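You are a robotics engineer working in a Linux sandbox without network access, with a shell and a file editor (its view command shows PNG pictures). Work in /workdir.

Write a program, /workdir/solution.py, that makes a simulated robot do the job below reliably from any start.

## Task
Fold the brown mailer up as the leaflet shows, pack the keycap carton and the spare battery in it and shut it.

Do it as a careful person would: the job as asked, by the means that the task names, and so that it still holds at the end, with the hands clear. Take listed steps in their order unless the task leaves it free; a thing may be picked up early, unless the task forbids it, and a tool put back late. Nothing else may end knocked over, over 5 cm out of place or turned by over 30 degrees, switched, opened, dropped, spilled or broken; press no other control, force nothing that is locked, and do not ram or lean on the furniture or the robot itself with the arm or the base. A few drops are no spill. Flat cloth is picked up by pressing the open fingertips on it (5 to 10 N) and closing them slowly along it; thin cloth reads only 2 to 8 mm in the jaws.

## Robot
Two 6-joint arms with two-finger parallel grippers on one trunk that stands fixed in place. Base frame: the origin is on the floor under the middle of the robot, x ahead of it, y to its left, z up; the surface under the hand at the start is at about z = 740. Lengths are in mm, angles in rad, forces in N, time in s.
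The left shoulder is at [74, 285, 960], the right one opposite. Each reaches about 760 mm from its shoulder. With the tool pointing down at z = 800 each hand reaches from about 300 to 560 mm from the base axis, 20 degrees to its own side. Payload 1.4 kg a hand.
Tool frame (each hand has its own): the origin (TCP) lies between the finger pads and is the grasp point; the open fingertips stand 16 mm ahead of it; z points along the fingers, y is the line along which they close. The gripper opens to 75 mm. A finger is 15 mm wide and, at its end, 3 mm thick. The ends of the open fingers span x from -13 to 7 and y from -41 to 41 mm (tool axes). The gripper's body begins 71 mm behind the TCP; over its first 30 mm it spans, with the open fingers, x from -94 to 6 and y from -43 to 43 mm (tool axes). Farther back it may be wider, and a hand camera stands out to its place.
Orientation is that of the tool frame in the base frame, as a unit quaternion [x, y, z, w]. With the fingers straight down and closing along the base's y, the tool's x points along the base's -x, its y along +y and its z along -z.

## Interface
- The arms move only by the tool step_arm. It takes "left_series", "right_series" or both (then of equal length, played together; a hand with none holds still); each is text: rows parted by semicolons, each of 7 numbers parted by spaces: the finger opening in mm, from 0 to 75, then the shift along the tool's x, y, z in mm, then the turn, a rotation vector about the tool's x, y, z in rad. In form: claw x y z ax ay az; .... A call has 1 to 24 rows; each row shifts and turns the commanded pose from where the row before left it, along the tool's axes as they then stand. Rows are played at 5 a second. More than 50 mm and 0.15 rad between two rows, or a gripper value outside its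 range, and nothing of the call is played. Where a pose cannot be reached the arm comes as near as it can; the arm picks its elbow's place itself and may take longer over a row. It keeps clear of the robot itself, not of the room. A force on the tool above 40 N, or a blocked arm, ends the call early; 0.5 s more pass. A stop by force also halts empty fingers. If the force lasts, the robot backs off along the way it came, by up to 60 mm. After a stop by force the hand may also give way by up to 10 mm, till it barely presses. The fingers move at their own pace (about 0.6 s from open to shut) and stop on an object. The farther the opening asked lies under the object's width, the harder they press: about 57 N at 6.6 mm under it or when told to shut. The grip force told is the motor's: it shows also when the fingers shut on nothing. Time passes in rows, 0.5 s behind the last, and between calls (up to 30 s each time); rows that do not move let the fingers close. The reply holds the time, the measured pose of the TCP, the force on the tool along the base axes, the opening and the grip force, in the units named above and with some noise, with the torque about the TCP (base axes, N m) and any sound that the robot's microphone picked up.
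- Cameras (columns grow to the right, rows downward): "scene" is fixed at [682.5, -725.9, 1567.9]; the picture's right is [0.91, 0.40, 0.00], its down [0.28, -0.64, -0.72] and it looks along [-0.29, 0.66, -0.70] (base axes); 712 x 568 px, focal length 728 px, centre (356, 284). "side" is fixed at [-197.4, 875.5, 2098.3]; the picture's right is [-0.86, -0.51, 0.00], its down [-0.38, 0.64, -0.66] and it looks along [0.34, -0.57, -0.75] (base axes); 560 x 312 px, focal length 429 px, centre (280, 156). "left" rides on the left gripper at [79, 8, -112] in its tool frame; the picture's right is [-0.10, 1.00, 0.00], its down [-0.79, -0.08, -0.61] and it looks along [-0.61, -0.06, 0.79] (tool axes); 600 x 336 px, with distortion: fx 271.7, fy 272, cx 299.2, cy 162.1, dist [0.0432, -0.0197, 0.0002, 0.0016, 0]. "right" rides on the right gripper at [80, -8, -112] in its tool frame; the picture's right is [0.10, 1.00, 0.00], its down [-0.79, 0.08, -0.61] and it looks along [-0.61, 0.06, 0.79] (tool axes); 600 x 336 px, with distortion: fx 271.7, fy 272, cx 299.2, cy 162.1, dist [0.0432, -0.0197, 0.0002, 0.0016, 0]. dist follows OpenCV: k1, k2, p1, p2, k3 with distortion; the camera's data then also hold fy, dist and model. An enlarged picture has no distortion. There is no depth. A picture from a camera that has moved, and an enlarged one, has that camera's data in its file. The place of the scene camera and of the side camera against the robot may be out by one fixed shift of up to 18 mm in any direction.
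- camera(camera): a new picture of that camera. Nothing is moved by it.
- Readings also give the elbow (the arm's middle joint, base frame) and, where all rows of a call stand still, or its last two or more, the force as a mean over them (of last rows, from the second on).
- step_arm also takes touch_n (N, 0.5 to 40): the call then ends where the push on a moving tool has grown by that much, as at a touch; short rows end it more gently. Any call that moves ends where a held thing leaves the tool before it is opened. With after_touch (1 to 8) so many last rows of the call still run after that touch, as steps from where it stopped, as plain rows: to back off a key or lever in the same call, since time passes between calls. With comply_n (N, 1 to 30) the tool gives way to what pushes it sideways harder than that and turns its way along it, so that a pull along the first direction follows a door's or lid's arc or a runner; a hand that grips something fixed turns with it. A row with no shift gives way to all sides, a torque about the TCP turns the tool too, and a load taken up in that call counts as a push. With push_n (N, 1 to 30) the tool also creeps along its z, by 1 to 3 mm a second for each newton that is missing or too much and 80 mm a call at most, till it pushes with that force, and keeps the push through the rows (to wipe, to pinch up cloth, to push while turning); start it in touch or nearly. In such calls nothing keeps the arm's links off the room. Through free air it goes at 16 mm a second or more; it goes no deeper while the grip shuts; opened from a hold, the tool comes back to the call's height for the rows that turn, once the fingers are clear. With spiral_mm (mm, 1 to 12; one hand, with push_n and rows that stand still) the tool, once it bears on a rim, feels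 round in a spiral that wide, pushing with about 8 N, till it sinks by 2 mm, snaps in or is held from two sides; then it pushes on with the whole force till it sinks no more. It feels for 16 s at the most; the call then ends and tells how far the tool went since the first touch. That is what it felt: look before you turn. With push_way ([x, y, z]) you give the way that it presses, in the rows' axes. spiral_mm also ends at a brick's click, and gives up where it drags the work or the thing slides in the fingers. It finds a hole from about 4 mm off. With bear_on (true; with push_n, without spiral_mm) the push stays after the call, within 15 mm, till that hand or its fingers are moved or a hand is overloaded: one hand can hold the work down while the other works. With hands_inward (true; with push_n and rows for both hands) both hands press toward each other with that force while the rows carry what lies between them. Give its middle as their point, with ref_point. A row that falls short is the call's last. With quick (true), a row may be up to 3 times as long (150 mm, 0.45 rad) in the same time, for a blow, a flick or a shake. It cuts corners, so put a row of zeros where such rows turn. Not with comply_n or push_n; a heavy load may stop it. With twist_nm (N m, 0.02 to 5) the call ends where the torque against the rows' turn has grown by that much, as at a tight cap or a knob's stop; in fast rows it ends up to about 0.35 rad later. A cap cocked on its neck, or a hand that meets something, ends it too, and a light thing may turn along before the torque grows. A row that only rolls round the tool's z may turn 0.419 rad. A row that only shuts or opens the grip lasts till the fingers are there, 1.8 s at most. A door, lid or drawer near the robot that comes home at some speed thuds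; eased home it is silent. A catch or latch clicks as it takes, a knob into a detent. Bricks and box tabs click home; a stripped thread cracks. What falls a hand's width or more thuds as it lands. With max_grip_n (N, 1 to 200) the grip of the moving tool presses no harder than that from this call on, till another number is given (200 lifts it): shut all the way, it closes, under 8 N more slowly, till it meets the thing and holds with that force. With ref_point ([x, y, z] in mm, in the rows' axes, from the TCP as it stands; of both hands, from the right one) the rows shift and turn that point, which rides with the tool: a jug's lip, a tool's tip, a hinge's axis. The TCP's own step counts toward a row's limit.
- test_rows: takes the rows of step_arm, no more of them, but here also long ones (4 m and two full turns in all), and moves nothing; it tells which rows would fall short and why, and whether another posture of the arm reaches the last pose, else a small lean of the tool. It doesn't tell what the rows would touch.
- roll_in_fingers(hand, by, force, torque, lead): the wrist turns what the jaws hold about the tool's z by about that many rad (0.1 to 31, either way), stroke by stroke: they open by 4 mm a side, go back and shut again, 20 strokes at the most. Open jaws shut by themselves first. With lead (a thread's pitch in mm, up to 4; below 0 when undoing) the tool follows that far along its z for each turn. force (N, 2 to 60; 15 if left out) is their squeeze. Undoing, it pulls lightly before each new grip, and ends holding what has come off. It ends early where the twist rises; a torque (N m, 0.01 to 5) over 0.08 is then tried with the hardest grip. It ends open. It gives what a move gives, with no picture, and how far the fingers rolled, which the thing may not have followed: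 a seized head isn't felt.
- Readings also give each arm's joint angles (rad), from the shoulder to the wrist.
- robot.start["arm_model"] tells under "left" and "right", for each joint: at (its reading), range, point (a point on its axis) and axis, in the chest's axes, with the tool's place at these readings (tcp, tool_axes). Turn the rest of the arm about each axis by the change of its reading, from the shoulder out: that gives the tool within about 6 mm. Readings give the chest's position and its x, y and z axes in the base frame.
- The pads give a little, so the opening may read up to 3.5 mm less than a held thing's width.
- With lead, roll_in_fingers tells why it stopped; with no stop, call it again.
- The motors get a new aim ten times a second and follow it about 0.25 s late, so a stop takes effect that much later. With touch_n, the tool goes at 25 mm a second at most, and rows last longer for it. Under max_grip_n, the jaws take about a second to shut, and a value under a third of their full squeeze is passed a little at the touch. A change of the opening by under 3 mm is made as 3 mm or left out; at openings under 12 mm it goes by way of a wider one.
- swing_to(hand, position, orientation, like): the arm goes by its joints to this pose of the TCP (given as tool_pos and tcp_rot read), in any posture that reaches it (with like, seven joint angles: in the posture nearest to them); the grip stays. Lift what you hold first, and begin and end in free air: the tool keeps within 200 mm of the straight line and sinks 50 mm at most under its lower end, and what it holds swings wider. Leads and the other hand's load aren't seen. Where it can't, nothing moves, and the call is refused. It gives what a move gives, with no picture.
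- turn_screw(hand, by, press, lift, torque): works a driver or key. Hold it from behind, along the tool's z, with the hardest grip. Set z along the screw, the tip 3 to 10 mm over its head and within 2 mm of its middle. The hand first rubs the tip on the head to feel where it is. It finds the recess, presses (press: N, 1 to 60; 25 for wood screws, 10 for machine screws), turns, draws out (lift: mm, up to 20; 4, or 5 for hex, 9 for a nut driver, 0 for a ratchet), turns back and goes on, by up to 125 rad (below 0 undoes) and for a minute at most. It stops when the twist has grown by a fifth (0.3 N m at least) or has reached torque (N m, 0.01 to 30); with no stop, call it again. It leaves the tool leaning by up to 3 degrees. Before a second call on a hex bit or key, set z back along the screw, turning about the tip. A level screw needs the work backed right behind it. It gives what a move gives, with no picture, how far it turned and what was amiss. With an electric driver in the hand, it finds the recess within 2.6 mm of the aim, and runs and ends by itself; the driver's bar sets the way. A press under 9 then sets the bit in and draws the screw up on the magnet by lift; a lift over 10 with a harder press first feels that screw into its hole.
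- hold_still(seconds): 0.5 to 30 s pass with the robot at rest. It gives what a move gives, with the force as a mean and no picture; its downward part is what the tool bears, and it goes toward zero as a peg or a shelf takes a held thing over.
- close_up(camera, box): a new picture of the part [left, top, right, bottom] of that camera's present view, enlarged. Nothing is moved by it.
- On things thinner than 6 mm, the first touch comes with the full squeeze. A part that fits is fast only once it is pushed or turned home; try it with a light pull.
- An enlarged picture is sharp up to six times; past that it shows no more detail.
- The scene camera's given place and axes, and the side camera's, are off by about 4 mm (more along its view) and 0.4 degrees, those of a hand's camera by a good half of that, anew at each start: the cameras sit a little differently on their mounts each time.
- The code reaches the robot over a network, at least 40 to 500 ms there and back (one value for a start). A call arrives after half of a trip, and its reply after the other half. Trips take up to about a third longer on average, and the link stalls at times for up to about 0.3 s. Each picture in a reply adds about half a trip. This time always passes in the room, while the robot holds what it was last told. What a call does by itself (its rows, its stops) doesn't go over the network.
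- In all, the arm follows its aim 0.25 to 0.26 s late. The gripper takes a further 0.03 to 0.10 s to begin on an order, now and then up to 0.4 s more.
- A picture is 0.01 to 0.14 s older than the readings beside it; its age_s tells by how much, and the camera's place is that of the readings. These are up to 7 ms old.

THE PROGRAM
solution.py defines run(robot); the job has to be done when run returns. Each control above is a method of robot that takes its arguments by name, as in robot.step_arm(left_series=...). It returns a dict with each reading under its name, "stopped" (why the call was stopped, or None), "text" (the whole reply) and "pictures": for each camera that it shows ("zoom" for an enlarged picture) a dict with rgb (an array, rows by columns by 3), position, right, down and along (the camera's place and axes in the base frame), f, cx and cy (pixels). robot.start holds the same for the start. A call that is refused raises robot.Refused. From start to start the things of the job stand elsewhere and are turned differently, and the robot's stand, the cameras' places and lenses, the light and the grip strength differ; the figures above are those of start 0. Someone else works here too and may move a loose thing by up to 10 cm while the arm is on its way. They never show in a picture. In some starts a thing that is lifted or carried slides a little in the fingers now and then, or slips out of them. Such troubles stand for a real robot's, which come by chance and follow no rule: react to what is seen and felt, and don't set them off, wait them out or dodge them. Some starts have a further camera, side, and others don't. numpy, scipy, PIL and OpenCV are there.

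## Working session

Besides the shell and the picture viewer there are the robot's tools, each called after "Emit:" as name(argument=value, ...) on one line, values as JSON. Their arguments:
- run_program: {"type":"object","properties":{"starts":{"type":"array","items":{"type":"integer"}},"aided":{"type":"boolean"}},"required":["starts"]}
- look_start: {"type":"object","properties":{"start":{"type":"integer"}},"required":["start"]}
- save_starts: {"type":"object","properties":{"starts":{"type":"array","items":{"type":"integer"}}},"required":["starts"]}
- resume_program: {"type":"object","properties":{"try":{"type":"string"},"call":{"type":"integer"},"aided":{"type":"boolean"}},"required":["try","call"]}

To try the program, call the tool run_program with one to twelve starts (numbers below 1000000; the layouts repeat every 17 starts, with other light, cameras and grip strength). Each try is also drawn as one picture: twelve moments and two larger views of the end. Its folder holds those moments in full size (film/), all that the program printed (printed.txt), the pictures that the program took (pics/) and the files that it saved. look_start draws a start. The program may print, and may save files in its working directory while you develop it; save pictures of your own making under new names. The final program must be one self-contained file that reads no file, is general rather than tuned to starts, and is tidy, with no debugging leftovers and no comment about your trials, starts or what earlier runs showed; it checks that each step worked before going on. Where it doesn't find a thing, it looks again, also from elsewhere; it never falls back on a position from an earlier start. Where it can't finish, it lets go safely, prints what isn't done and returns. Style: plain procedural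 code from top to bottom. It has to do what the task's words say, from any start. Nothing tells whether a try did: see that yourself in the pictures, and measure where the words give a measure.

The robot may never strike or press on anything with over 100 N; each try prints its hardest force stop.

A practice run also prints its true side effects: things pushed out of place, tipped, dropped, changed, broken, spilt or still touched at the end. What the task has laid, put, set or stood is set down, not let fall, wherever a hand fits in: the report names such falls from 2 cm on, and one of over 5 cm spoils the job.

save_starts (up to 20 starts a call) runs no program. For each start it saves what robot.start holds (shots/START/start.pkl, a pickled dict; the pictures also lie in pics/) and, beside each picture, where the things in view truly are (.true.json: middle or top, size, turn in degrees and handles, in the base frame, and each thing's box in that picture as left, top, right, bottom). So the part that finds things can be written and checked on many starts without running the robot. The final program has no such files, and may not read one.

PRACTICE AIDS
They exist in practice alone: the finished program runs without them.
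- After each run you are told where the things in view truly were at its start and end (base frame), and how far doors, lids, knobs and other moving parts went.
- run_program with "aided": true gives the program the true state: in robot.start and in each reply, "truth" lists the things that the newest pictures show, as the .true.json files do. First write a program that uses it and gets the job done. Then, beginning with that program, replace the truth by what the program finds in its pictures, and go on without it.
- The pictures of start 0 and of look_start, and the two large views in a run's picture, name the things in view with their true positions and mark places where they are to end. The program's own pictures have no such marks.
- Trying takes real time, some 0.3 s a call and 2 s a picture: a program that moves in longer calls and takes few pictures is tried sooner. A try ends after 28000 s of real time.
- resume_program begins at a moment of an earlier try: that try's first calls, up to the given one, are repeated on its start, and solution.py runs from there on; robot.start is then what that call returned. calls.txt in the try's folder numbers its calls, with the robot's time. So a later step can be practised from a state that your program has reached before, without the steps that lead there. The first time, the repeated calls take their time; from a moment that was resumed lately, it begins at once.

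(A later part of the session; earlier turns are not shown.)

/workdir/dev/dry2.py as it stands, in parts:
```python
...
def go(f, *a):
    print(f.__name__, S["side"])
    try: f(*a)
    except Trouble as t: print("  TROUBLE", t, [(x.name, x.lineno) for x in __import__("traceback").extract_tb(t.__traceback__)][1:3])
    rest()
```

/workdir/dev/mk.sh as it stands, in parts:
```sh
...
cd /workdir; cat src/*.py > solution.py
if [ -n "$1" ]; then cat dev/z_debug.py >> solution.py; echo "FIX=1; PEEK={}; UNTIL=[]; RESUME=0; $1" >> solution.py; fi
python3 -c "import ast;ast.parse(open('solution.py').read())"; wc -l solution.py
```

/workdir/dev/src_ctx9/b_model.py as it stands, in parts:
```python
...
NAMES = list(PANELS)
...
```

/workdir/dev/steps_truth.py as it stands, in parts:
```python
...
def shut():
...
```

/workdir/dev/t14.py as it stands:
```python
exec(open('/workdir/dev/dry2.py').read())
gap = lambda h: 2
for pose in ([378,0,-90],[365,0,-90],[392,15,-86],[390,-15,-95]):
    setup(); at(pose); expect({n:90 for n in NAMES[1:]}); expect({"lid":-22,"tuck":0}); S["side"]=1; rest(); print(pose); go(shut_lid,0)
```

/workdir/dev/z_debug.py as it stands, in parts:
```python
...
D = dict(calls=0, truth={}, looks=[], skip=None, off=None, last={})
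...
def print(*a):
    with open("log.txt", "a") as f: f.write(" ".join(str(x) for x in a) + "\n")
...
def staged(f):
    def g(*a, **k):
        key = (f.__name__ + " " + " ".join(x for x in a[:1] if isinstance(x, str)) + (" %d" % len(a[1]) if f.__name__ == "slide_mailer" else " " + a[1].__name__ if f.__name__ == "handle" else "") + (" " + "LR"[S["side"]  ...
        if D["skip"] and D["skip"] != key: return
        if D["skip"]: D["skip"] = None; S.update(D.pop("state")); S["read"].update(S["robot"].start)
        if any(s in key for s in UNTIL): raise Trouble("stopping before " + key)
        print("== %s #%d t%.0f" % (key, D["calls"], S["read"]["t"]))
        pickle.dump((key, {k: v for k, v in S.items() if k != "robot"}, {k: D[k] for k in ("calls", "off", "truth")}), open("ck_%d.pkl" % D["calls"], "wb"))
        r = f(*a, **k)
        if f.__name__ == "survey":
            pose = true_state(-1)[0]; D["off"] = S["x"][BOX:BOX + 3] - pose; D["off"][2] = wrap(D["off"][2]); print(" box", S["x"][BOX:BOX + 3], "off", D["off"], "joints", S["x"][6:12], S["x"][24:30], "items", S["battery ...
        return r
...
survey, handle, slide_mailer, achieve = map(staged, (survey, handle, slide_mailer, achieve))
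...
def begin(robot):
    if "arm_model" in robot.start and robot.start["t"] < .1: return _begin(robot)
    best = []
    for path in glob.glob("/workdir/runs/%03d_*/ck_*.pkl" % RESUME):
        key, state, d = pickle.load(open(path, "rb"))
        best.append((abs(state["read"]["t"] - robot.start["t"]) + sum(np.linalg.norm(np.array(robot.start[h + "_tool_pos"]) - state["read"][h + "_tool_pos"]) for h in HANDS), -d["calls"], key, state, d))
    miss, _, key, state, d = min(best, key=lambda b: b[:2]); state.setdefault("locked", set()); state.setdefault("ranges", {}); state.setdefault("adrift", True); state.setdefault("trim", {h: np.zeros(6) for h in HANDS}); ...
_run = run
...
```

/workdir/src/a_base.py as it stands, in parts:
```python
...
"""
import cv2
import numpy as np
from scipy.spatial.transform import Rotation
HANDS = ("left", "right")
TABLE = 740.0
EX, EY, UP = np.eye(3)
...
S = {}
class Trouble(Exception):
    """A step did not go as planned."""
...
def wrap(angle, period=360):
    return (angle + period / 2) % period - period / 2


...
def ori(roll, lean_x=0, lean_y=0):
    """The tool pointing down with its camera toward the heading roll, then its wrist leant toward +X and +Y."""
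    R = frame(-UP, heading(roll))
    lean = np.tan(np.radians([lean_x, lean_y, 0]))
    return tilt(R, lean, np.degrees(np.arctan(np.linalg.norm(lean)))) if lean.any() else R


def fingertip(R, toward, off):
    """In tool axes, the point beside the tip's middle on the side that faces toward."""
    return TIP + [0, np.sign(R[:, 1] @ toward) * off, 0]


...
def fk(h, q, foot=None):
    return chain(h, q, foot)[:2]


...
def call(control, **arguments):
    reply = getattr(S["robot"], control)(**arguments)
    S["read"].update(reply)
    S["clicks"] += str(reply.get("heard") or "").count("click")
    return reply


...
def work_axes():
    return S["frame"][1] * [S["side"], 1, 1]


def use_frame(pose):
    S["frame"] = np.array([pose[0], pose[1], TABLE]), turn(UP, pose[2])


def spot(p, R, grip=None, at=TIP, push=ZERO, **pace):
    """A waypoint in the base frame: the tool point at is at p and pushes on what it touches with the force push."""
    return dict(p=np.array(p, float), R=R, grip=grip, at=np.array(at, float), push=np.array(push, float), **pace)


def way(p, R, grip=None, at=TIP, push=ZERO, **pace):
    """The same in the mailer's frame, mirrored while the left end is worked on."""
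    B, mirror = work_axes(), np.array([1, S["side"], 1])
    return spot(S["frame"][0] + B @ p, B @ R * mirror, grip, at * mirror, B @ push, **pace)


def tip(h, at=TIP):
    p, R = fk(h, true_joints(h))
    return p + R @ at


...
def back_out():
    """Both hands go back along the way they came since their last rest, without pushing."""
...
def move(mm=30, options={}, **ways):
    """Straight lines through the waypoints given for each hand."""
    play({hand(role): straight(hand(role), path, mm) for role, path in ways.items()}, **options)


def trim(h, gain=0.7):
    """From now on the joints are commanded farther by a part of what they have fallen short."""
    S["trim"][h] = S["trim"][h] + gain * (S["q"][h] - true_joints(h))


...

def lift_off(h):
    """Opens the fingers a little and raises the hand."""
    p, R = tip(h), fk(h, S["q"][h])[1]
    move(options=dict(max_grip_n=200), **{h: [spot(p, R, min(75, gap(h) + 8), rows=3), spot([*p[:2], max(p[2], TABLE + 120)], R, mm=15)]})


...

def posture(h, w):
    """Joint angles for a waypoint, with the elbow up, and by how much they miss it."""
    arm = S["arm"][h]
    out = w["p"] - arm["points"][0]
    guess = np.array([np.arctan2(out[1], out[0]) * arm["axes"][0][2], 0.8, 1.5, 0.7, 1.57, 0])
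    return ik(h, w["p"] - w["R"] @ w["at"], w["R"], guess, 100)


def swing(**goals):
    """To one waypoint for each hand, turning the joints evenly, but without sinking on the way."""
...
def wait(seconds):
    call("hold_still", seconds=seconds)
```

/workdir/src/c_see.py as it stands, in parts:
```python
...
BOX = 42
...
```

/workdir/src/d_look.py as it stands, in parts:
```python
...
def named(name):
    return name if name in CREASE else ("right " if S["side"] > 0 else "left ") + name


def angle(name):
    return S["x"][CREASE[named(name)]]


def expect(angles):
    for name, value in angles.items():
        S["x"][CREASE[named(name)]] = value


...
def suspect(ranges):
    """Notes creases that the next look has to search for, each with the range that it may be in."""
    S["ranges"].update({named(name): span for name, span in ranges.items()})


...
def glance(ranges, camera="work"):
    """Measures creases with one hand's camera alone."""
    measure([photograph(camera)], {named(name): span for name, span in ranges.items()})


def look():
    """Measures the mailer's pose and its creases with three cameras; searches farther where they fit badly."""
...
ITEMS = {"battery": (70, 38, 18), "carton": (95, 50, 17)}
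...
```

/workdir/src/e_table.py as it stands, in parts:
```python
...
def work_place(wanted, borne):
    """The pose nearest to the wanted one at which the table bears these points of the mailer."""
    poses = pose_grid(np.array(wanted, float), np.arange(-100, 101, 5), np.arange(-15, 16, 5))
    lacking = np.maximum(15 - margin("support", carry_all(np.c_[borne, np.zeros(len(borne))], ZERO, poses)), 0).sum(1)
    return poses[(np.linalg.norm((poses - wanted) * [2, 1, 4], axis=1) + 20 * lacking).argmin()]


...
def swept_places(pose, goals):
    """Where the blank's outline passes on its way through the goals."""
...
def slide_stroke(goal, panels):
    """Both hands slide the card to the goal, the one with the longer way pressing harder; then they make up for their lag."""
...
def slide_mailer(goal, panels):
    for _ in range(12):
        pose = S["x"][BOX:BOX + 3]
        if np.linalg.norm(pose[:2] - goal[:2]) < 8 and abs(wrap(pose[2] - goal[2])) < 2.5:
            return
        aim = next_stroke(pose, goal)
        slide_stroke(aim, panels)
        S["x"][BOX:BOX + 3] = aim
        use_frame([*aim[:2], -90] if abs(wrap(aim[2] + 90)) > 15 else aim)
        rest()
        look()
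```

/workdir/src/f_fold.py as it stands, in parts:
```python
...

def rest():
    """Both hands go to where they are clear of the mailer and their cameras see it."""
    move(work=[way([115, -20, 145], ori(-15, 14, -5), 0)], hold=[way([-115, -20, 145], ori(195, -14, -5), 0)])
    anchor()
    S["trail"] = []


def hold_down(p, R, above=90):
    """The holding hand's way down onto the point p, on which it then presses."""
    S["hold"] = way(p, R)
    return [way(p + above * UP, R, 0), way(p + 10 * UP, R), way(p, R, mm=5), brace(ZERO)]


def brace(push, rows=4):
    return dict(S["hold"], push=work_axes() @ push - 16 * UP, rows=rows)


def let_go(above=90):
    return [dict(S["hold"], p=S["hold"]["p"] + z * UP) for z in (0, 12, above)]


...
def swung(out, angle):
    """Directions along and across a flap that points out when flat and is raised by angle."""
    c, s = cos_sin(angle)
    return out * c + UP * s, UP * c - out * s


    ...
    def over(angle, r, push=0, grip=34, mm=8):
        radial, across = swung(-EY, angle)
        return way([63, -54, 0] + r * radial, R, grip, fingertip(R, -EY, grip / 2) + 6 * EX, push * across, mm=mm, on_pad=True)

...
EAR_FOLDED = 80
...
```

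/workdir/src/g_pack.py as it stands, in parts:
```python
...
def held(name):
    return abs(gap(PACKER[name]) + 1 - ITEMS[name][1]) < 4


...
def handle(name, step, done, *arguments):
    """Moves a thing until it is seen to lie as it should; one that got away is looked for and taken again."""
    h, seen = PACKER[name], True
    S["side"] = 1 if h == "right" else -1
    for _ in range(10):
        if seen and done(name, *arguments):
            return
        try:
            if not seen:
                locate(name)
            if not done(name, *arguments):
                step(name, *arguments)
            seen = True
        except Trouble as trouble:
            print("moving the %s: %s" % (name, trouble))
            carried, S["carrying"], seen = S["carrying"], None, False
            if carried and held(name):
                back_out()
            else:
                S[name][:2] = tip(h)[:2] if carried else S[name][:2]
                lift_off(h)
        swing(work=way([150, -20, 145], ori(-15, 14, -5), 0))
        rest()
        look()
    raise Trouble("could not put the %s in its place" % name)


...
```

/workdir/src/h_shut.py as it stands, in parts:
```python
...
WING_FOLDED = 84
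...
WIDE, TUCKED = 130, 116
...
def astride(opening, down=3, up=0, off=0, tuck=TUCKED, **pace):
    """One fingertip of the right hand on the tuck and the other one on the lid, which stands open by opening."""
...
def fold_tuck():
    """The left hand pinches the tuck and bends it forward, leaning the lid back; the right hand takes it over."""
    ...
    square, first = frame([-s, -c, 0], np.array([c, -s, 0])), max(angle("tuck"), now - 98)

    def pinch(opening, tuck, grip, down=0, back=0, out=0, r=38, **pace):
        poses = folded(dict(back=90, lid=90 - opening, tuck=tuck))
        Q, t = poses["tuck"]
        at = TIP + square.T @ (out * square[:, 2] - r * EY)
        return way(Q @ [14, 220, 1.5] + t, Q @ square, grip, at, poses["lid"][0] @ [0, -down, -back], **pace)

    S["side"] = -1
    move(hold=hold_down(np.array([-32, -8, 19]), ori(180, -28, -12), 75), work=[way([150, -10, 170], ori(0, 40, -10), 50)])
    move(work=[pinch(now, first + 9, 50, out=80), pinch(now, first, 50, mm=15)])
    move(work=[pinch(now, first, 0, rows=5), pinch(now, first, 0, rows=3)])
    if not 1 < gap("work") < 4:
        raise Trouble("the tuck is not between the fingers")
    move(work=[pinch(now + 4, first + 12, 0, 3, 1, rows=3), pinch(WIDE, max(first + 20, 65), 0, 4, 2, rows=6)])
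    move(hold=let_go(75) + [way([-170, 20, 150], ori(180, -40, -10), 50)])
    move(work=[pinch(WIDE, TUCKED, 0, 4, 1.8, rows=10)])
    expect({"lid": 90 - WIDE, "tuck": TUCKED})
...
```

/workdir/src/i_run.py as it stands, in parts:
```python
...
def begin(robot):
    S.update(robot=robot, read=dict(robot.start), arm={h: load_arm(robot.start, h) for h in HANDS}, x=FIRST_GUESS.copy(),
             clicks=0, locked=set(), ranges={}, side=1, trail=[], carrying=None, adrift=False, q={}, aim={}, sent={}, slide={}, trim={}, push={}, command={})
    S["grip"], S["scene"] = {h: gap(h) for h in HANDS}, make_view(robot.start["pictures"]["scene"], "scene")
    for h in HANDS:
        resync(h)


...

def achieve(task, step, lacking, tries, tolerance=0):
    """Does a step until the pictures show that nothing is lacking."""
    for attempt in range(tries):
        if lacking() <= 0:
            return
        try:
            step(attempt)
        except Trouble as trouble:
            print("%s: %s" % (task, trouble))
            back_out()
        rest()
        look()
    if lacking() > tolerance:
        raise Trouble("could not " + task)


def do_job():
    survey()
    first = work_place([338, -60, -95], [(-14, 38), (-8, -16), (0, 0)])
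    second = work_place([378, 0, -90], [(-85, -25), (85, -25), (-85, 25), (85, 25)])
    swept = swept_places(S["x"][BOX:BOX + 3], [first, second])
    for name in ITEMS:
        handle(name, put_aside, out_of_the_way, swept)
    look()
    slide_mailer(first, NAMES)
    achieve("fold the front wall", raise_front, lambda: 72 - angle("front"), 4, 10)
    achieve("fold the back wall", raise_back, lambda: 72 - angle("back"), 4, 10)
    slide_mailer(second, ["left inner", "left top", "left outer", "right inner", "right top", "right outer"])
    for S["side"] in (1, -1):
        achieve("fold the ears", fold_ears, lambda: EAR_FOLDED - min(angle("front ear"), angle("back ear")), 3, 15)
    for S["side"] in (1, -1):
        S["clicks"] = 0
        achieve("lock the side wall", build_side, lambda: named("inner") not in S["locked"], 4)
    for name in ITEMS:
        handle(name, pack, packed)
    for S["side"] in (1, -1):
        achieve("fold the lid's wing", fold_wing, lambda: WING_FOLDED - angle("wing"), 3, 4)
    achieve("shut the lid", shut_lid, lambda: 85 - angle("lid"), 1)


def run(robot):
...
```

Emit:
resume_program(try="076_start5", call=426, aided=true)

```text
start 5: the program ran to its end; ended at 986 s after 66 calls; force stops 0; side effects: none; picture: runs/081_start5/film.png
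truly, at the start (base frame, mm): brown mailer middle [495.0, 5.0, 741.0], turned 118.0 degrees; keycap carton middle [457.0, -424.0, 748.0], turned -98.0 degrees; brown mailer inside top [491.0, 3.0, 743.0], turned 118.0 degrees; spare battery middle [529.0, 231.0, 749.0], turned -106.0 degrees; brown mailer tuck flap middle [277.0, -111.0, 741.0], turned to -0.0 degrees (shut 90.0, open 0.0); brown mailer lid middle [347.0, -74.0, 741.0], turned to -0.0 degrees (shut 90.0, open 0.0); brown mailer left lid wing middle [394.0, -162.0, 741.0], turned to 0.0 degrees (shut 90.0, open 0.0); brown mailer right lid wing middle [300.0, 14.0, 741.0], turned to 0.0 degrees (shut 90.0, open 0.0); brown mailer back wall middle [420.0, -35.0, 741.0], turned to -0.0 degrees (shut 90.0, open 0.0); brown mailer left back ear middle [473.0, -130.0, 741.0], turned to 0.0 degrees (shut 90.0, open 0.0); brown mailer right back ear middle [370.0, 62.0, 741.0], turned to 0.0 degrees (shut 90.0, open 0.0); brown mailer left outer wall middle [551.0, -100.0, 741.0], turned to -0.0 degrees (shut 90.0, open 0.0); brown mailer right inner wall middle [407.0, 169.0, 741.0], turned to 0.0 degrees (shut 90.0, open 0.0); brown mailer left wall top middle [567.0, -129.0, 741.0], turned to 0.0 degrees (shut 90.0, open 0.0); pass stamp middle [0.0, 690.0, 889.0], turned 0.0 degrees; brown mailer left inner wall middle [583.0, -159.0, 741.0], turned to 0.0 degrees (shut 90.0, open 0.0)
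truly, at the end (base frame, mm): brown mailer middle [389.0, -6.0, 741.0], turned -97.0 degrees; keycap carton middle [391.0, -31.0, 751.0], turned 83.0 degrees; brown mailer inside top [393.0, -7.0, 743.0], turned -97.0 degrees; spare battery middle [401.0, 45.0, 752.0], turned 175.0 degrees; brown mailer left wall top middle [399.0, 78.0, 802.0], turned to 93.3 degrees (shut 90.0, open 0.0); brown mailer right wall top middle [379.0, -91.0, 802.0], turned to 92.6 degrees (shut 90.0, open 0.0); brown mailer left lid wing middle [399.0, 70.0, 778.0], turned to 89.8 degrees (shut 90.0, open 0.0); brown mailer right lid wing middle [381.0, -83.0, 778.0], turned to 89.7 degrees (shut 90.0, open 0.0); brown mailer left outer wall middle [399.0, 82.0, 772.0], turned to 89.6 degrees (shut 90.0, open 0.0); brown mailer right outer wall middle [378.0, -94.0, 772.0], turned to 89.6 degrees (shut 90.0, open 0.0); brown mailer left inner wall middle [398.0, 75.0, 772.0], turned to 86.0 degrees (shut 90.0, open 0.0); brown mailer right inner wall middle [379.0, -87.0, 772.0], turned to 86.7 degrees (shut 90.0, open 0.0); brown mailer lid middle [389.0, -6.0, 800.0], turned to 91.5 degrees (shut 90.0, open 0.0); brown mailer tuck flap middle [338.0, 0.0, 771.0], turned to 88.1 degrees (shut 90.0, open 0.0); brown mailer front wall middle [335.0, 0.0, 772.0], turned to 89.4 degrees (shut 90.0, open 0.0); brown mailer back wall middle [442.0, -13.0, 772.0], turned to 91.0 degrees (shut 90.0, open 0.0)
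truly, parts that move: brown mailer tuck flap turns from 90 (shut) to 0 (open) degrees: -0 at the start, -0.9 to 123.6 on the way, 88.1 at the end; brown mailer lid turns from 90 (shut) to 0 (open) degrees: -0 at the start, -36 to 91.5 on the way, 91.5 at the end; brown mailer left lid wing turns from 90 (shut) to 0 (open) degrees: 0 at the start, 0 to 89.9 on the way, 89.8 at the end; brown mailer right lid wing turns from 90 (shut) to 0 (open) degrees: 0 at the start, 0 to 89.9 on the way, 89.7 at the end; brown mailer back wall turns from 90 (shut) to 0 (open) degrees: -0 at the start, -0 to 91.3 on the way, 91 at the end; brown mailer left back ear turns from 90 (shut) to 0 (open) degrees: 0 at the start, 0 to 89.5 on the way, 89.5 at the end; brown mailer right back ear turns from 90 (shut) to 0 (open) degrees: 0 at the start, 0 to 89.5 on the way, 89.5 at the end; brown mailer left outer wall turns from 90 (shut) to 0 (open) degrees: -0 at the start, -0 to 89.6 on the way, 89.6 at the end
```

```bash
cd /workdir && cat runs/081_start5/log.txt | cut -c1-230
```

```text
resumed achieve shut the lid L 426 miss 2.4
== achieve shut the lid L #426 t881
  peek0 #428 fold_tuck:1450 box [ 2 -1] +0 Rinner=86 Lwing=90 Rtop=93 Router=90 lid=-24 Rfe=90 Rbe=90 Linner=86 back=90 Rwing=90 front=90 Lfe=90 | H -27 -6 25 (1 1 -18) W 152 -11 170 (-0.7 0.2 -0.8) g50 lag 2 -1 -0
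  peek1 #430 fold_tuck:1451 box [ 2 -1] +0 Ltop=94 | H -27 -6 24 (1 1 -18) W 13 101 164 (0.3 -0.8 -0.7) g50 lag -1 2 6
  peek2 #432 fold_tuck:1452 box [ 2 -1] +0 tuck=8 lid=-17 | H -27 -6 24 (1 1 -18) W 15 90 154 (0.1 0.7 0.0) g2 lag 1 -9 -3
  peek3 #434 fold_tuck:1455 box [2 0] +0 tuck=57 lid=-33 | H -27 -6 24 (1 1 -18) W 18 108 136 (-2.1 1.5 -5.8) g2 lag 4 -13 -7
  peek4 #436 fold_tuck:1456 box [1 0] +0 Lbe=90 | H -171 19 149 (0 0 -0) W 16 101 177 (-1.1 0.1 -5.4) g2 lag 2 -4 -1
  peek5 #438 fold_tuck:1457 box [ 1 -1] +1 tuck=112 lid=-35 Louter=90 | H -171 20 149 (0 0 -1) W 16 123 147 (-1.5 0.5 -5.7) g2 lag 2 1 4
  peek6 #440 fold_tuck:1462 box [ 0 -2] +1 | H -16 85 156 (2 1 -6) W 24 78 165 (0.2 -0.0 -0.1) g63 lag -0 -2 0
  peek7 #442 fold_tuck:1463 box [ 0 -2] +1 | H -16 86 155 (1 2 -2) W 23 82 156 (-0.1 -0.5 -4.1) g54 lag -1 2 2
  peek8 #444 fold_tuck:1464 box [ 0 -2] +1 tuck=121 | H -17 85 153 (1 1 0) W 23 76 153 (0.4 -0.3 -4.0) g54 lag -1 -4 -2
  peek9 #446 fold_tuck:1466 box [ 0 -3] +1 lid=-32 | H -49 24 199 (-0 -0 -0) W 24 75 153 (0.3 0.5 -3.1) g54 lag -0 -5 -2
  peek10 #448 fold_tuck:1467 box [ 0 -3] +1 | H -151 -21 151 (0 0 -1) W 33 98 141 (0.2 0.5 -3.0) g54 lag -0 -5 -2
 look11 #450 t923 shut_lid:1477 sh0.74 0.2s box [391 -13 268] moved [-1 -1  1] err [ 1.4 -1.1 -0.1] Rinner=86(+4) tuck=122 lid=-28(-2) Linner=86(+4) Ltop=94(-4) | H -152 -21 151 (0 0 -1) W 25 68 155 (0.0 0.3 -2.8) g49 lag 1 2 -2
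 look12 #452 t925 shut_lid:1477 sh0.78 0.2s box [390 -13 268] moved [0 0 0] err [ 0.1 -1.   0. ] Rinner=86(+4) tuck=121 lid=-17 Ltop=94(-4) | H -152 -17 151 (0 0 -1) W 26 49 157 (0.3 -0.3 -2.3) g43 lag 2 2 -1
 look13 #454 t928 shut_lid:1477 sh0.76 0.2s box [390 -13 268] moved [0 1 0] err [ 0.9 -1.3 -0.4] Rinner=86(+4) tuck=120 lid=-10 Linner=86(+4) Ltop=94(-4) | H -152 -16 151 (0 0 -1) W 25 34 156 (0.0 -0.3 -2.2) g40 lag 1 3 -0
 look14 #456 t930 shut_lid:1477 sh0.78 0.2s box [390 -13 268] moved [0 0 0] err [-0.1 -1.3  0.4] Rinner=86(+4) tuck=118 lid=-2 Ltop=94(-4) | H -152 -17 151 (0 0 -1) W 25 19 152 (-1.1 0.2 -2.8) g39 lag 1 3 1
 look15 #458 t933 shut_lid:1477 sh0.78 0.2s box [390 -13 268] moved [0 0 0] err [ 0.  -1.3  0.4] Rinner=86(+4) tuck=119 lid=7 Ltop=94(-3) | H -152 -17 152 (0 0 -1) W 24 5 146 (-0.9 -0.5 -3.2) g39 lag 0 3 2
 look16 #460 t935 shut_lid:1477 sh0.82 0.2s box [389 -12 267] moved [-1  0  0] err [ 0.4 -0.8  0.1] Rinner=86(+4) tuck=120 lid=16 Ltop=94(-3) | H -152 -17 152 (0 0 -1) W 24 -9 137 (-1.1 -0.3 -3.1) g40 lag -0 1 2
 look17 #462 t938 shut_lid:1477 sh0.74 0.2s box [387 -11 267] moved [-2  1 -1] err [ 0.2 -1.1 -0.5] Rinner=86(+4) tuck=122 lid=23 Ltop=94(-3) | H -151 -17 152 (0 0 -2) W 24 -17 128 (-1.4 -0.5 -3.4) g44 lag -0 2 3
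 look18 #464 t940 shut_lid:1477 sh0.75 0.2s box [387 -11 267] moved [-1  0  0] err [-0.3 -0.8 -0.6] Rinner=86(+4) tuck=123 lid=29 Ltop=94(-3) | H -150 -18 152 (0 0 -1) W 24 -22 119 (-2.1 -0.5 -4.7) g41 lag 0 4 2
 look19 #466 t942 shut_lid:1477 sh0.66 0.2s box [387 -11 267] moved [0 0 0] err [-0.4 -0.7 -0.4] Rinner=86(+4) tuck=124 lid=35 Linner=86(+4) Ltop=94(-3) | H -149 -17 152 (0 0 -1) W 23 -27 111 (-1.4 -1.0 -4.2) g41 lag -1 5 2
 look20 #468 t944 shut_lid:1477 sh0.65 0.2s box [386 -11 267] moved [0 0 0] err [-0.7 -0.6 -0.7] Rinner=86(+4) tuck=122 lid=43 Linner=86(+4) Ltop=94(-3) | H -149 -17 152 (0 0 -1) W 23 -33 102 (-2.0 -0.2 -4.6) g41 lag -1 3 2
   #469 stopped in row 1 (right hand): the held thing left the tool; the commanded pose is now the measured one
 look21 #471 t948 shut_lid:1477 sh0.76 0.2s box [387 -10 266] moved [0 1 0] err [ 0.4 -1.3  0.1] Rinner=86(+4) tuck=121 lid=54 Linner=86(+4) Ltop=94(-3) | H -149 -15 150 (0 -0 -0) W 22 -40 92 (0.1 -0.7 -2.9) g40 lag -2 -1 -1
 look22 #473 t950 shut_lid:1477 sh0.70 0.2s box [387  -9 266] moved [0 0 0] err [ 0.8 -1.1  0.2] Rinner=86(+4) tuck=121(-6) lid=59 Linner=86(+4) Ltop=94(-3) | H -148 -16 150 (-0 -0 -0) W 25 -40 86 (1.1 0.5 -0.9) g40 lag 1 2 0
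   #474 stopped in row 1 (right hand): the held thing left the tool; the commanded pose is now the measured one
 look23 #476 t954 shut_lid:1477 sh0.80 0.2s box [388  -9 266] moved [1 0 0] err [ 0.5 -0.9  0.2] Rinner=86(+4) tuck=122(-15)! lid=64 Linner=86(+4) Ltop=94(-3) | H -147 -18 149 (-0 0 0) W 25 -40 79 (-0.3 1.1 -3.4) g38 lag 1 4 2
   anchored [ 1. -0. -2.] [-2. -2. -2.] -> [-0. -0. -1.] [-1. -3. -1.]
 look24 #489 t980 achieve:1556 sh0.80 1.3s box [375  -5 263] moved [-12   4  -3] err [ 0.   0.3 -0. ] Rinner=87(+3) tuck=88(-8) lid=92 Linner=86(+4) Ltop=93(-3) 
  peek25 #492 end box [0 0] +0 | H -111 -14 144 (0 -0 1) W 121 -1 144 (-0.3 -0.1 0.3) g0 lag 3 -1 -1
done t980 calls 492 real 125
```

```bash
cd /workdir && python3 - <<'E'
p='src/h_shut.py'; s=open(p).read()
a=s.index('    S["side"] = -1\n    move(hold=hold_down')
s=s[:a]+'''    S["side"], steadied = -1, first < 35
    parked, leant = way([-170, 20, 150], ori(180, -40, -10), 50), ori(180, -28, -12)
    move(hold=hold_down(np.array([-32, -8, 19]), leant, 75) if steadied else [parked], work=[way([150, -10, 170], ori(0, 40, -10), 50)])
    move(work=[pinch(now, first + 9 * steadied, 50, out=80), pinch(now, first, 50, mm=15)])
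    move(work=[pinch(now, first, 0, rows=5), pinch(now, first, 0, rows=3)])
    if not 1 < gap("work") < 4:
        raise Trouble("the tuck is not between the fingers")
    move(work=[pinch(now + 4, first + 12 * steadied, 0, 3, 1, rows=3), pinch(WIDE, max(first, 65), 0, 4, 2, rows=6)])
    if steadied:
        move(hold=let_go(25) + [way([-72, -14, 95], leant), parked])
    move(work=[pinch(WIDE, TUCKED, 0, 4, 1.8, rows=10)])
    expect({"lid": 90 - WIDE, "tuck": TUCKED})
    ease = [pinch(WIDE, TUCKED, 0, 1, 1.2, rows=5)]
    leave = [pinch(WIDE, TUCKED, 16, rows=4), pinch(WIDE, TUCKED - 2, 16, r=70, out=15, mm=12), pinch(WIDE, 100, 16, r=77, out=50)]
    S["side"] = 1
    move(work=[way([130, 50, 190], ori(0, 50, -5)), astride(WIDE, 0, 35, 14), astride(WIDE, 0, 10, 10, mm=15)])
    move(work=[astride(WIDE, 2.3, off=2, rows=5)], hold=ease)
    move(work=[astride(WIDE, 2.7, off=2, rows=4)], hold=leave[:1])
    trim("right")
    move(work=[astride(WIDE, rows=2)], hold=leave[1:])
    move(hold=[way([-150, -20, 150], ori(195, -24, -5), 75)])


def lower_lid():
    """The right hand brings the lid down, keeping the tuck bent, while the left hand's camera watches."""
    for opening in (121, 110, 100, 90, 80, 71, 63, 56, 49, 42, 36, 30, 24):
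        trim("right")
        move(8, work=[astride(opening)])
        expect({"lid": 88 - opening})
        if opening > 33:
            glance({"lid": (64 - opening, 99 - opening), "tuck": (72, 141)}, "left")
            use_frame(S["x"][BOX:BOX + 3])
            if angle("tuck") < 103 or angle("lid") < 72 - opening:
                raise Trouble("the lid or its tuck does not follow the fingers")


def shut_lid(attempt):
    S["side"] = 1
    R = work_axes().T @ astride(24)["R"]

    def on_lid(opening, push=0, up=0, **pace):
        along, across = swung(-EY, opening)
        return way([24, 53, 62.5 + up] + 65 * along + 1.5 * across, R, 75, fingertip(R, EY, 37.5) + 6.5 * EX, -push * across, on_pad=True, **pace)

    suspect({"lid": (-42, 93), "tuck": (0, 111)})
    opening = 90 - angle("lid")
    if opening > 30:
        fold_tuck()
    try:
        if opening > 30:
            lower_lid()
        else:
            move(work=[on_lid(opening, up=50), on_lid(opening, up=5, mm=12)])
        for opening in np.linspace(min(opening, 22), 0, 4):
            trim("right")
            move(6, work=[on_lid(opening, 3)])
        move(work=[on_lid(0, 10)])
        wait(10 + 5 * attempt)
        expect({"lid": 90, "tuck": 90, "left wing": 90, "right wing": 90})
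    finally:
        S["trim"]["right"] = np.zeros(6)
        p, R = tip("right"), fk("right", S["q"]["right"])[1]
        move(10, work=[spot(p, R, 75, rows=4), spot(p + 30 * UP, R), spot(p + 50 * UP - 70 * R[:, 2], R, mm=30)])
        S["trail"] = []


'''
open(p,'w').write(s)

p='src/i_run.py'; s=open(p).read()
a=s.index('def achieve(')
s=s[:a]+'''def achieve(task, step, lacking, tries, tolerance=0):
    """Does a step until the pictures show that nothing is lacking."""
    for attempt in range(tries):
        if lacking() <= 0:
            return
        try:
            step(attempt)
            rest()
        except Trouble as trouble:
            print("%s: %s" % (task, trouble))
            recover()
        look()
    if lacking() > tolerance:
        raise Trouble("could not " + task)


def make_room():
    """Chooses where the mailer is to be folded, and takes the things out of its way."""
    S["places"] = (work_place([338, -60, -95], [(-14, 38), (-8, -16), (0, 0)]),
                   work_place([378, 0, -90], [(-85, -25), (85, -25), (-85, 25), (85, 25)]))
    swept = swept_places(S["x"][BOX:BOX + 3], S["places"])
    for name in ITEMS:
        handle(name, put_aside, out_of_the_way, swept)
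    look()


def fold_front_and_back():
    slide_mailer(S["places"][0], NAMES)
    achieve("fold the front wall", raise_front, lambda: 72 - angle("front"), 4, 10)
    achieve("fold the back wall", raise_back, lambda: 72 - angle("back"), 4, 10)
    slide_mailer(S["places"][1], ["left inner", "left top", "left outer", "right inner", "right top", "right outer"])


def fold_all_ears():
    for S["side"] in (1, -1):
        achieve("fold the ears", fold_ears, lambda: EAR_FOLDED - min(angle("front ear"), angle("back ear")), 3, 15)


def fold_side_walls():
    for S["side"] in (1, -1):
        S["clicks"] = 0
        achieve("lock the side wall", build_side, lambda: named("inner") not in S["locked"], 4)


def pack_things():
    for name in ITEMS:
        handle(name, pack, packed)


def close_mailer():
    for S["side"] in (1, -1):
        achieve("fold the lid's wing", fold_wing, lambda: WING_FOLDED - angle("wing"), 3, 4)
    achieve("shut the lid", shut_lid, lambda: max(87 - angle("lid"), 45 - angle("tuck")), 4, 2)


def run(robot):
    begin(robot)
    steps = [("finding the mailer and the things", survey), ("making room", make_room), ("the front and back walls", fold_front_and_back),
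             ("the ears", fold_all_ears), ("the side walls", fold_side_walls), ("packing", pack_things), ("shutting the lid", close_mailer)]
    for done, (_, step) in enumerate(steps):
        try:
            step()
        except Trouble as trouble:
            print("Stopped: %s. Not done: %s." % (trouble, ", ".join(name for name, _ in steps[done:])))
            lift_off(*HANDS)
            return
    print("The mailer is folded, packed and shut.")
'''
open(p,'w').write(s)

p='src/a_base.py'; s=open(p).read()
a=s.index('def lift_off('); b=s.index('def posture(')
s=s[:a]+'''def lift_off(*hands):
    """Opens the fingers a little and raises each hand, as far as it will go."""
    for h in hands:
        resync_push = S["trim"][h] = np.zeros(6)
        p, R = tip(h), fk(h, S["q"][h])[1]
        with suppress(Trouble):
            move(options=dict(max_grip_n=200), **{h: [spot(p, R, min(75, gap(h) + 8), rows=3), spot([*p[:2], max(p[2], TABLE + 140)], R, mm=15)]})


def anchor():
    """A stop leaves the commanded poses slightly unknown; this sets them anew."""
    for h in HANDS * S["adrift"]:
        p, R = S["command"][h]
        with suppress(S["robot"].Refused):
            call("swing_to", hand=h, position=p.tolist(), orientation=Rotation.from_matrix(R).as_quat().tolist(), like=S["read"][h + "_joint angles"])
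    S["adrift"] = False


'''.replace("resync_push = ","")+s[b:]
s=s.replace('import cv2\n','from contextlib import suppress\n\nimport cv2\n')
open(p,'w').write(s)

p='src/f_fold.py'; s=open(p).read()
s=s.replace('''def rest():
    """Both hands go to where they are clear of the mailer and their cameras see it."""
    move(work=[way([115, -20, 145], ori(-15, 14, -5), 0)], hold=[way([-115, -20, 145], ori(195, -14, -5), 0)])
    anchor()
    S["trail"] = []
''','''def rest():
    """Both hands go to where they are clear of the mailer and their cameras see it."""
    move(work=[way([115, -20, 145], ori(-15, 14, -5), 0)], hold=[way([-115, -20, 145], ori(195, -14, -5), 0)])
    anchor()
    S["trail"] = []


def recover():
    """After a trouble the hands come to rest, back along their way or else straight up and over."""
    try:
        back_out()
        rest()
    except Trouble:
        lift_off(*HANDS)
        swing(work=way([150, -20, 170], ori(-15, 14, -5), 0), hold=way([-150, -20, 170], ori(195, -14, -5), 0))
        rest()
''')
open(p,'w').write(s)

p='src/e_table.py'; s=open(p).read()
s=s.replace('''        slide_stroke(aim, panels)
        S["x"][BOX:BOX + 3] = aim
        use_frame([*aim[:2], -90] if abs(wrap(aim[2] + 90)) > 15 else aim)
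        rest()
        look()
''','''        use_frame([*aim[:2], -90] if abs(wrap(aim[2] + 90)) > 15 else aim)
        try:
            slide_stroke(aim, panels)
            S["x"][BOX:BOX + 3] = aim
            rest()
        except Trouble as trouble:
            print("sliding the mailer: %s" % trouble)
            lift_off(*HANDS)
            S["trail"] = []
            recover()
        look()
    if np.linalg.norm((S["x"][BOX:BOX + 2] - goal[:2])) > 30:
        raise Trouble("could not slide the mailer within reach")
''')
open(p,'w').write(s)
E
grep -n "def rest\|rest()" src/*.py | head -30; python3 dev/t14.py | grep -v "shut_lid:\|lower_lid" | head -12
```

```text
src/e_table.py:99:            rest()
src/f_fold.py:6:def rest():
src/f_fold.py:17:        rest()
src/f_fold.py:21:        rest()
src/g_pack.py:117:        rest()
src/i_run.py:43:    rest()
src/i_run.py:48:            rest()
src/i_run.py:58:            rest()
[378, 0, -90]
shut_lid 1
  fold_tuck:1478 rows 8 l:tuck 0@2
  fold_tuck:1481 rows 9 l:tuck -1@8
  fold_tuck:1483 rows 13 CMD17@4
  fold_tuck:1484 rows 10 l:tuck 0@0 l:leftwing 1@9
  fold_tuck:1489 rows 13 r:tuck 1@12 r:lid 1@12
  fold_tuck:1490 rows 5 r:lid -0@0 l:tuck -0@0 r:tuck 1@4
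  fold_tuck:1491 rows 4 r:lid -0@0 l:tuck 1@0 r:tuck 1@0
  fold_tuck:1493 rows 7 r:tuck -1@2 r:lid -0@2
[365, 0, -90]
shut_lid 1
```

```bash
cd /workdir && python3 - <<'E'
p='src/a_base.py'; s=open(p).read()
a=s.index('def lift_off('); b=s.index('def anchor(')
s=s[:a]+'''def lift_off():
    """Each hand sets down what it still holds, opens a little and rises, as far as it will go."""
    for h in HANDS:
        S["trim"][h], R = np.zeros(6), fk(h, S["q"][h])[1]
        if S["grip"][h] == 0 and gap(h) > 30:
            with suppress(Trouble):
                move(8, **{h: [spot([*tip(h)[:2], TABLE + 5], R)]})
        p = tip(h)
        with suppress(Trouble):
            move(15, dict(max_grip_n=200), **{h: [spot(p, R, min(75, gap(h) + 8), rows=3), spot([*p[:2], max(p[2], TABLE + 140)], R)]})


'''+s[b:]
open(p,'w').write(s)
p='src/f_fold.py'; s=open(p).read()
a=s.index('def recover('); b=s.index('def hold_down(')
s=s[:a]+'''def come_away():
    """The hands go straight up and over to their rest."""
    lift_off()
    swing(work=way([150, -20, 160], ori(-15, 14, -5), 0), hold=way([-150, -20, 160], ori(195, -14, -5), 0))
    rest()


def recover():
    """After a trouble the hands come to rest, if they can by the way that they came."""
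    try:
        back_out()
        rest()
    except Trouble:
        come_away()


'''+s[b:]
open(p,'w').write(s)
p='src/e_table.py'; s=open(p).read()
s=s.replace('''            lift_off(*HANDS)
            S["trail"] = []
            recover()
''','''            come_away()
''').replace('np.linalg.norm((S["x"][BOX:BOX + 2] - goal[:2]))','np.linalg.norm(S["x"][BOX:BOX + 2] - goal[:2])')
open(p,'w').write(s)
p='src/i_run.py'; s=open(p).read()
s=s.replace("lift_off(*HANDS)","lift_off()")
open(p,'w').write(s)
p='src/g_pack.py'; s=open(p).read()
a=s.index('            seen = True\n        except'); b=s.index('        look()\n    raise Trouble("could not put')
s=s[:a]+'''            seen = True
            swing(work=way([150, -20, 145], ori(-15, 14, -5), 0))
            rest()
        except Trouble as trouble:
            print("moving the %s: %s" % (name, trouble))
            carried, S["carrying"], seen = S["carrying"], None, False
            if carried and held(name):
                recover()
            else:
                S[name][:2] = tip(h)[:2] if carried else S[name][:2]
                come_away()
'''+s[b:]
open(p,'w').write(s)
p='dev/z_debug.py'; s=open(p).read()
s=s.replace('''state.setdefault("locked", set());''','''state.setdefault("locked", set()); state.setdefault("places", ([338, -60, -95], [378, 0, -90]));''')
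s=s.replace('''if D["skip"]: D["skip"] = None; S.update(D.pop("state")); S["read"].update(S["robot"].start)''','''if D["skip"]: D["skip"] = None; S.update({k: v for k, v in D.pop("state").items() if k != "places"}); S["read"].update(S["robot"].start)''')
open(p,'w').write(s)
E
bash dev/mk.sh 'PEEK={}'
```

```text
1779 solution.py
```

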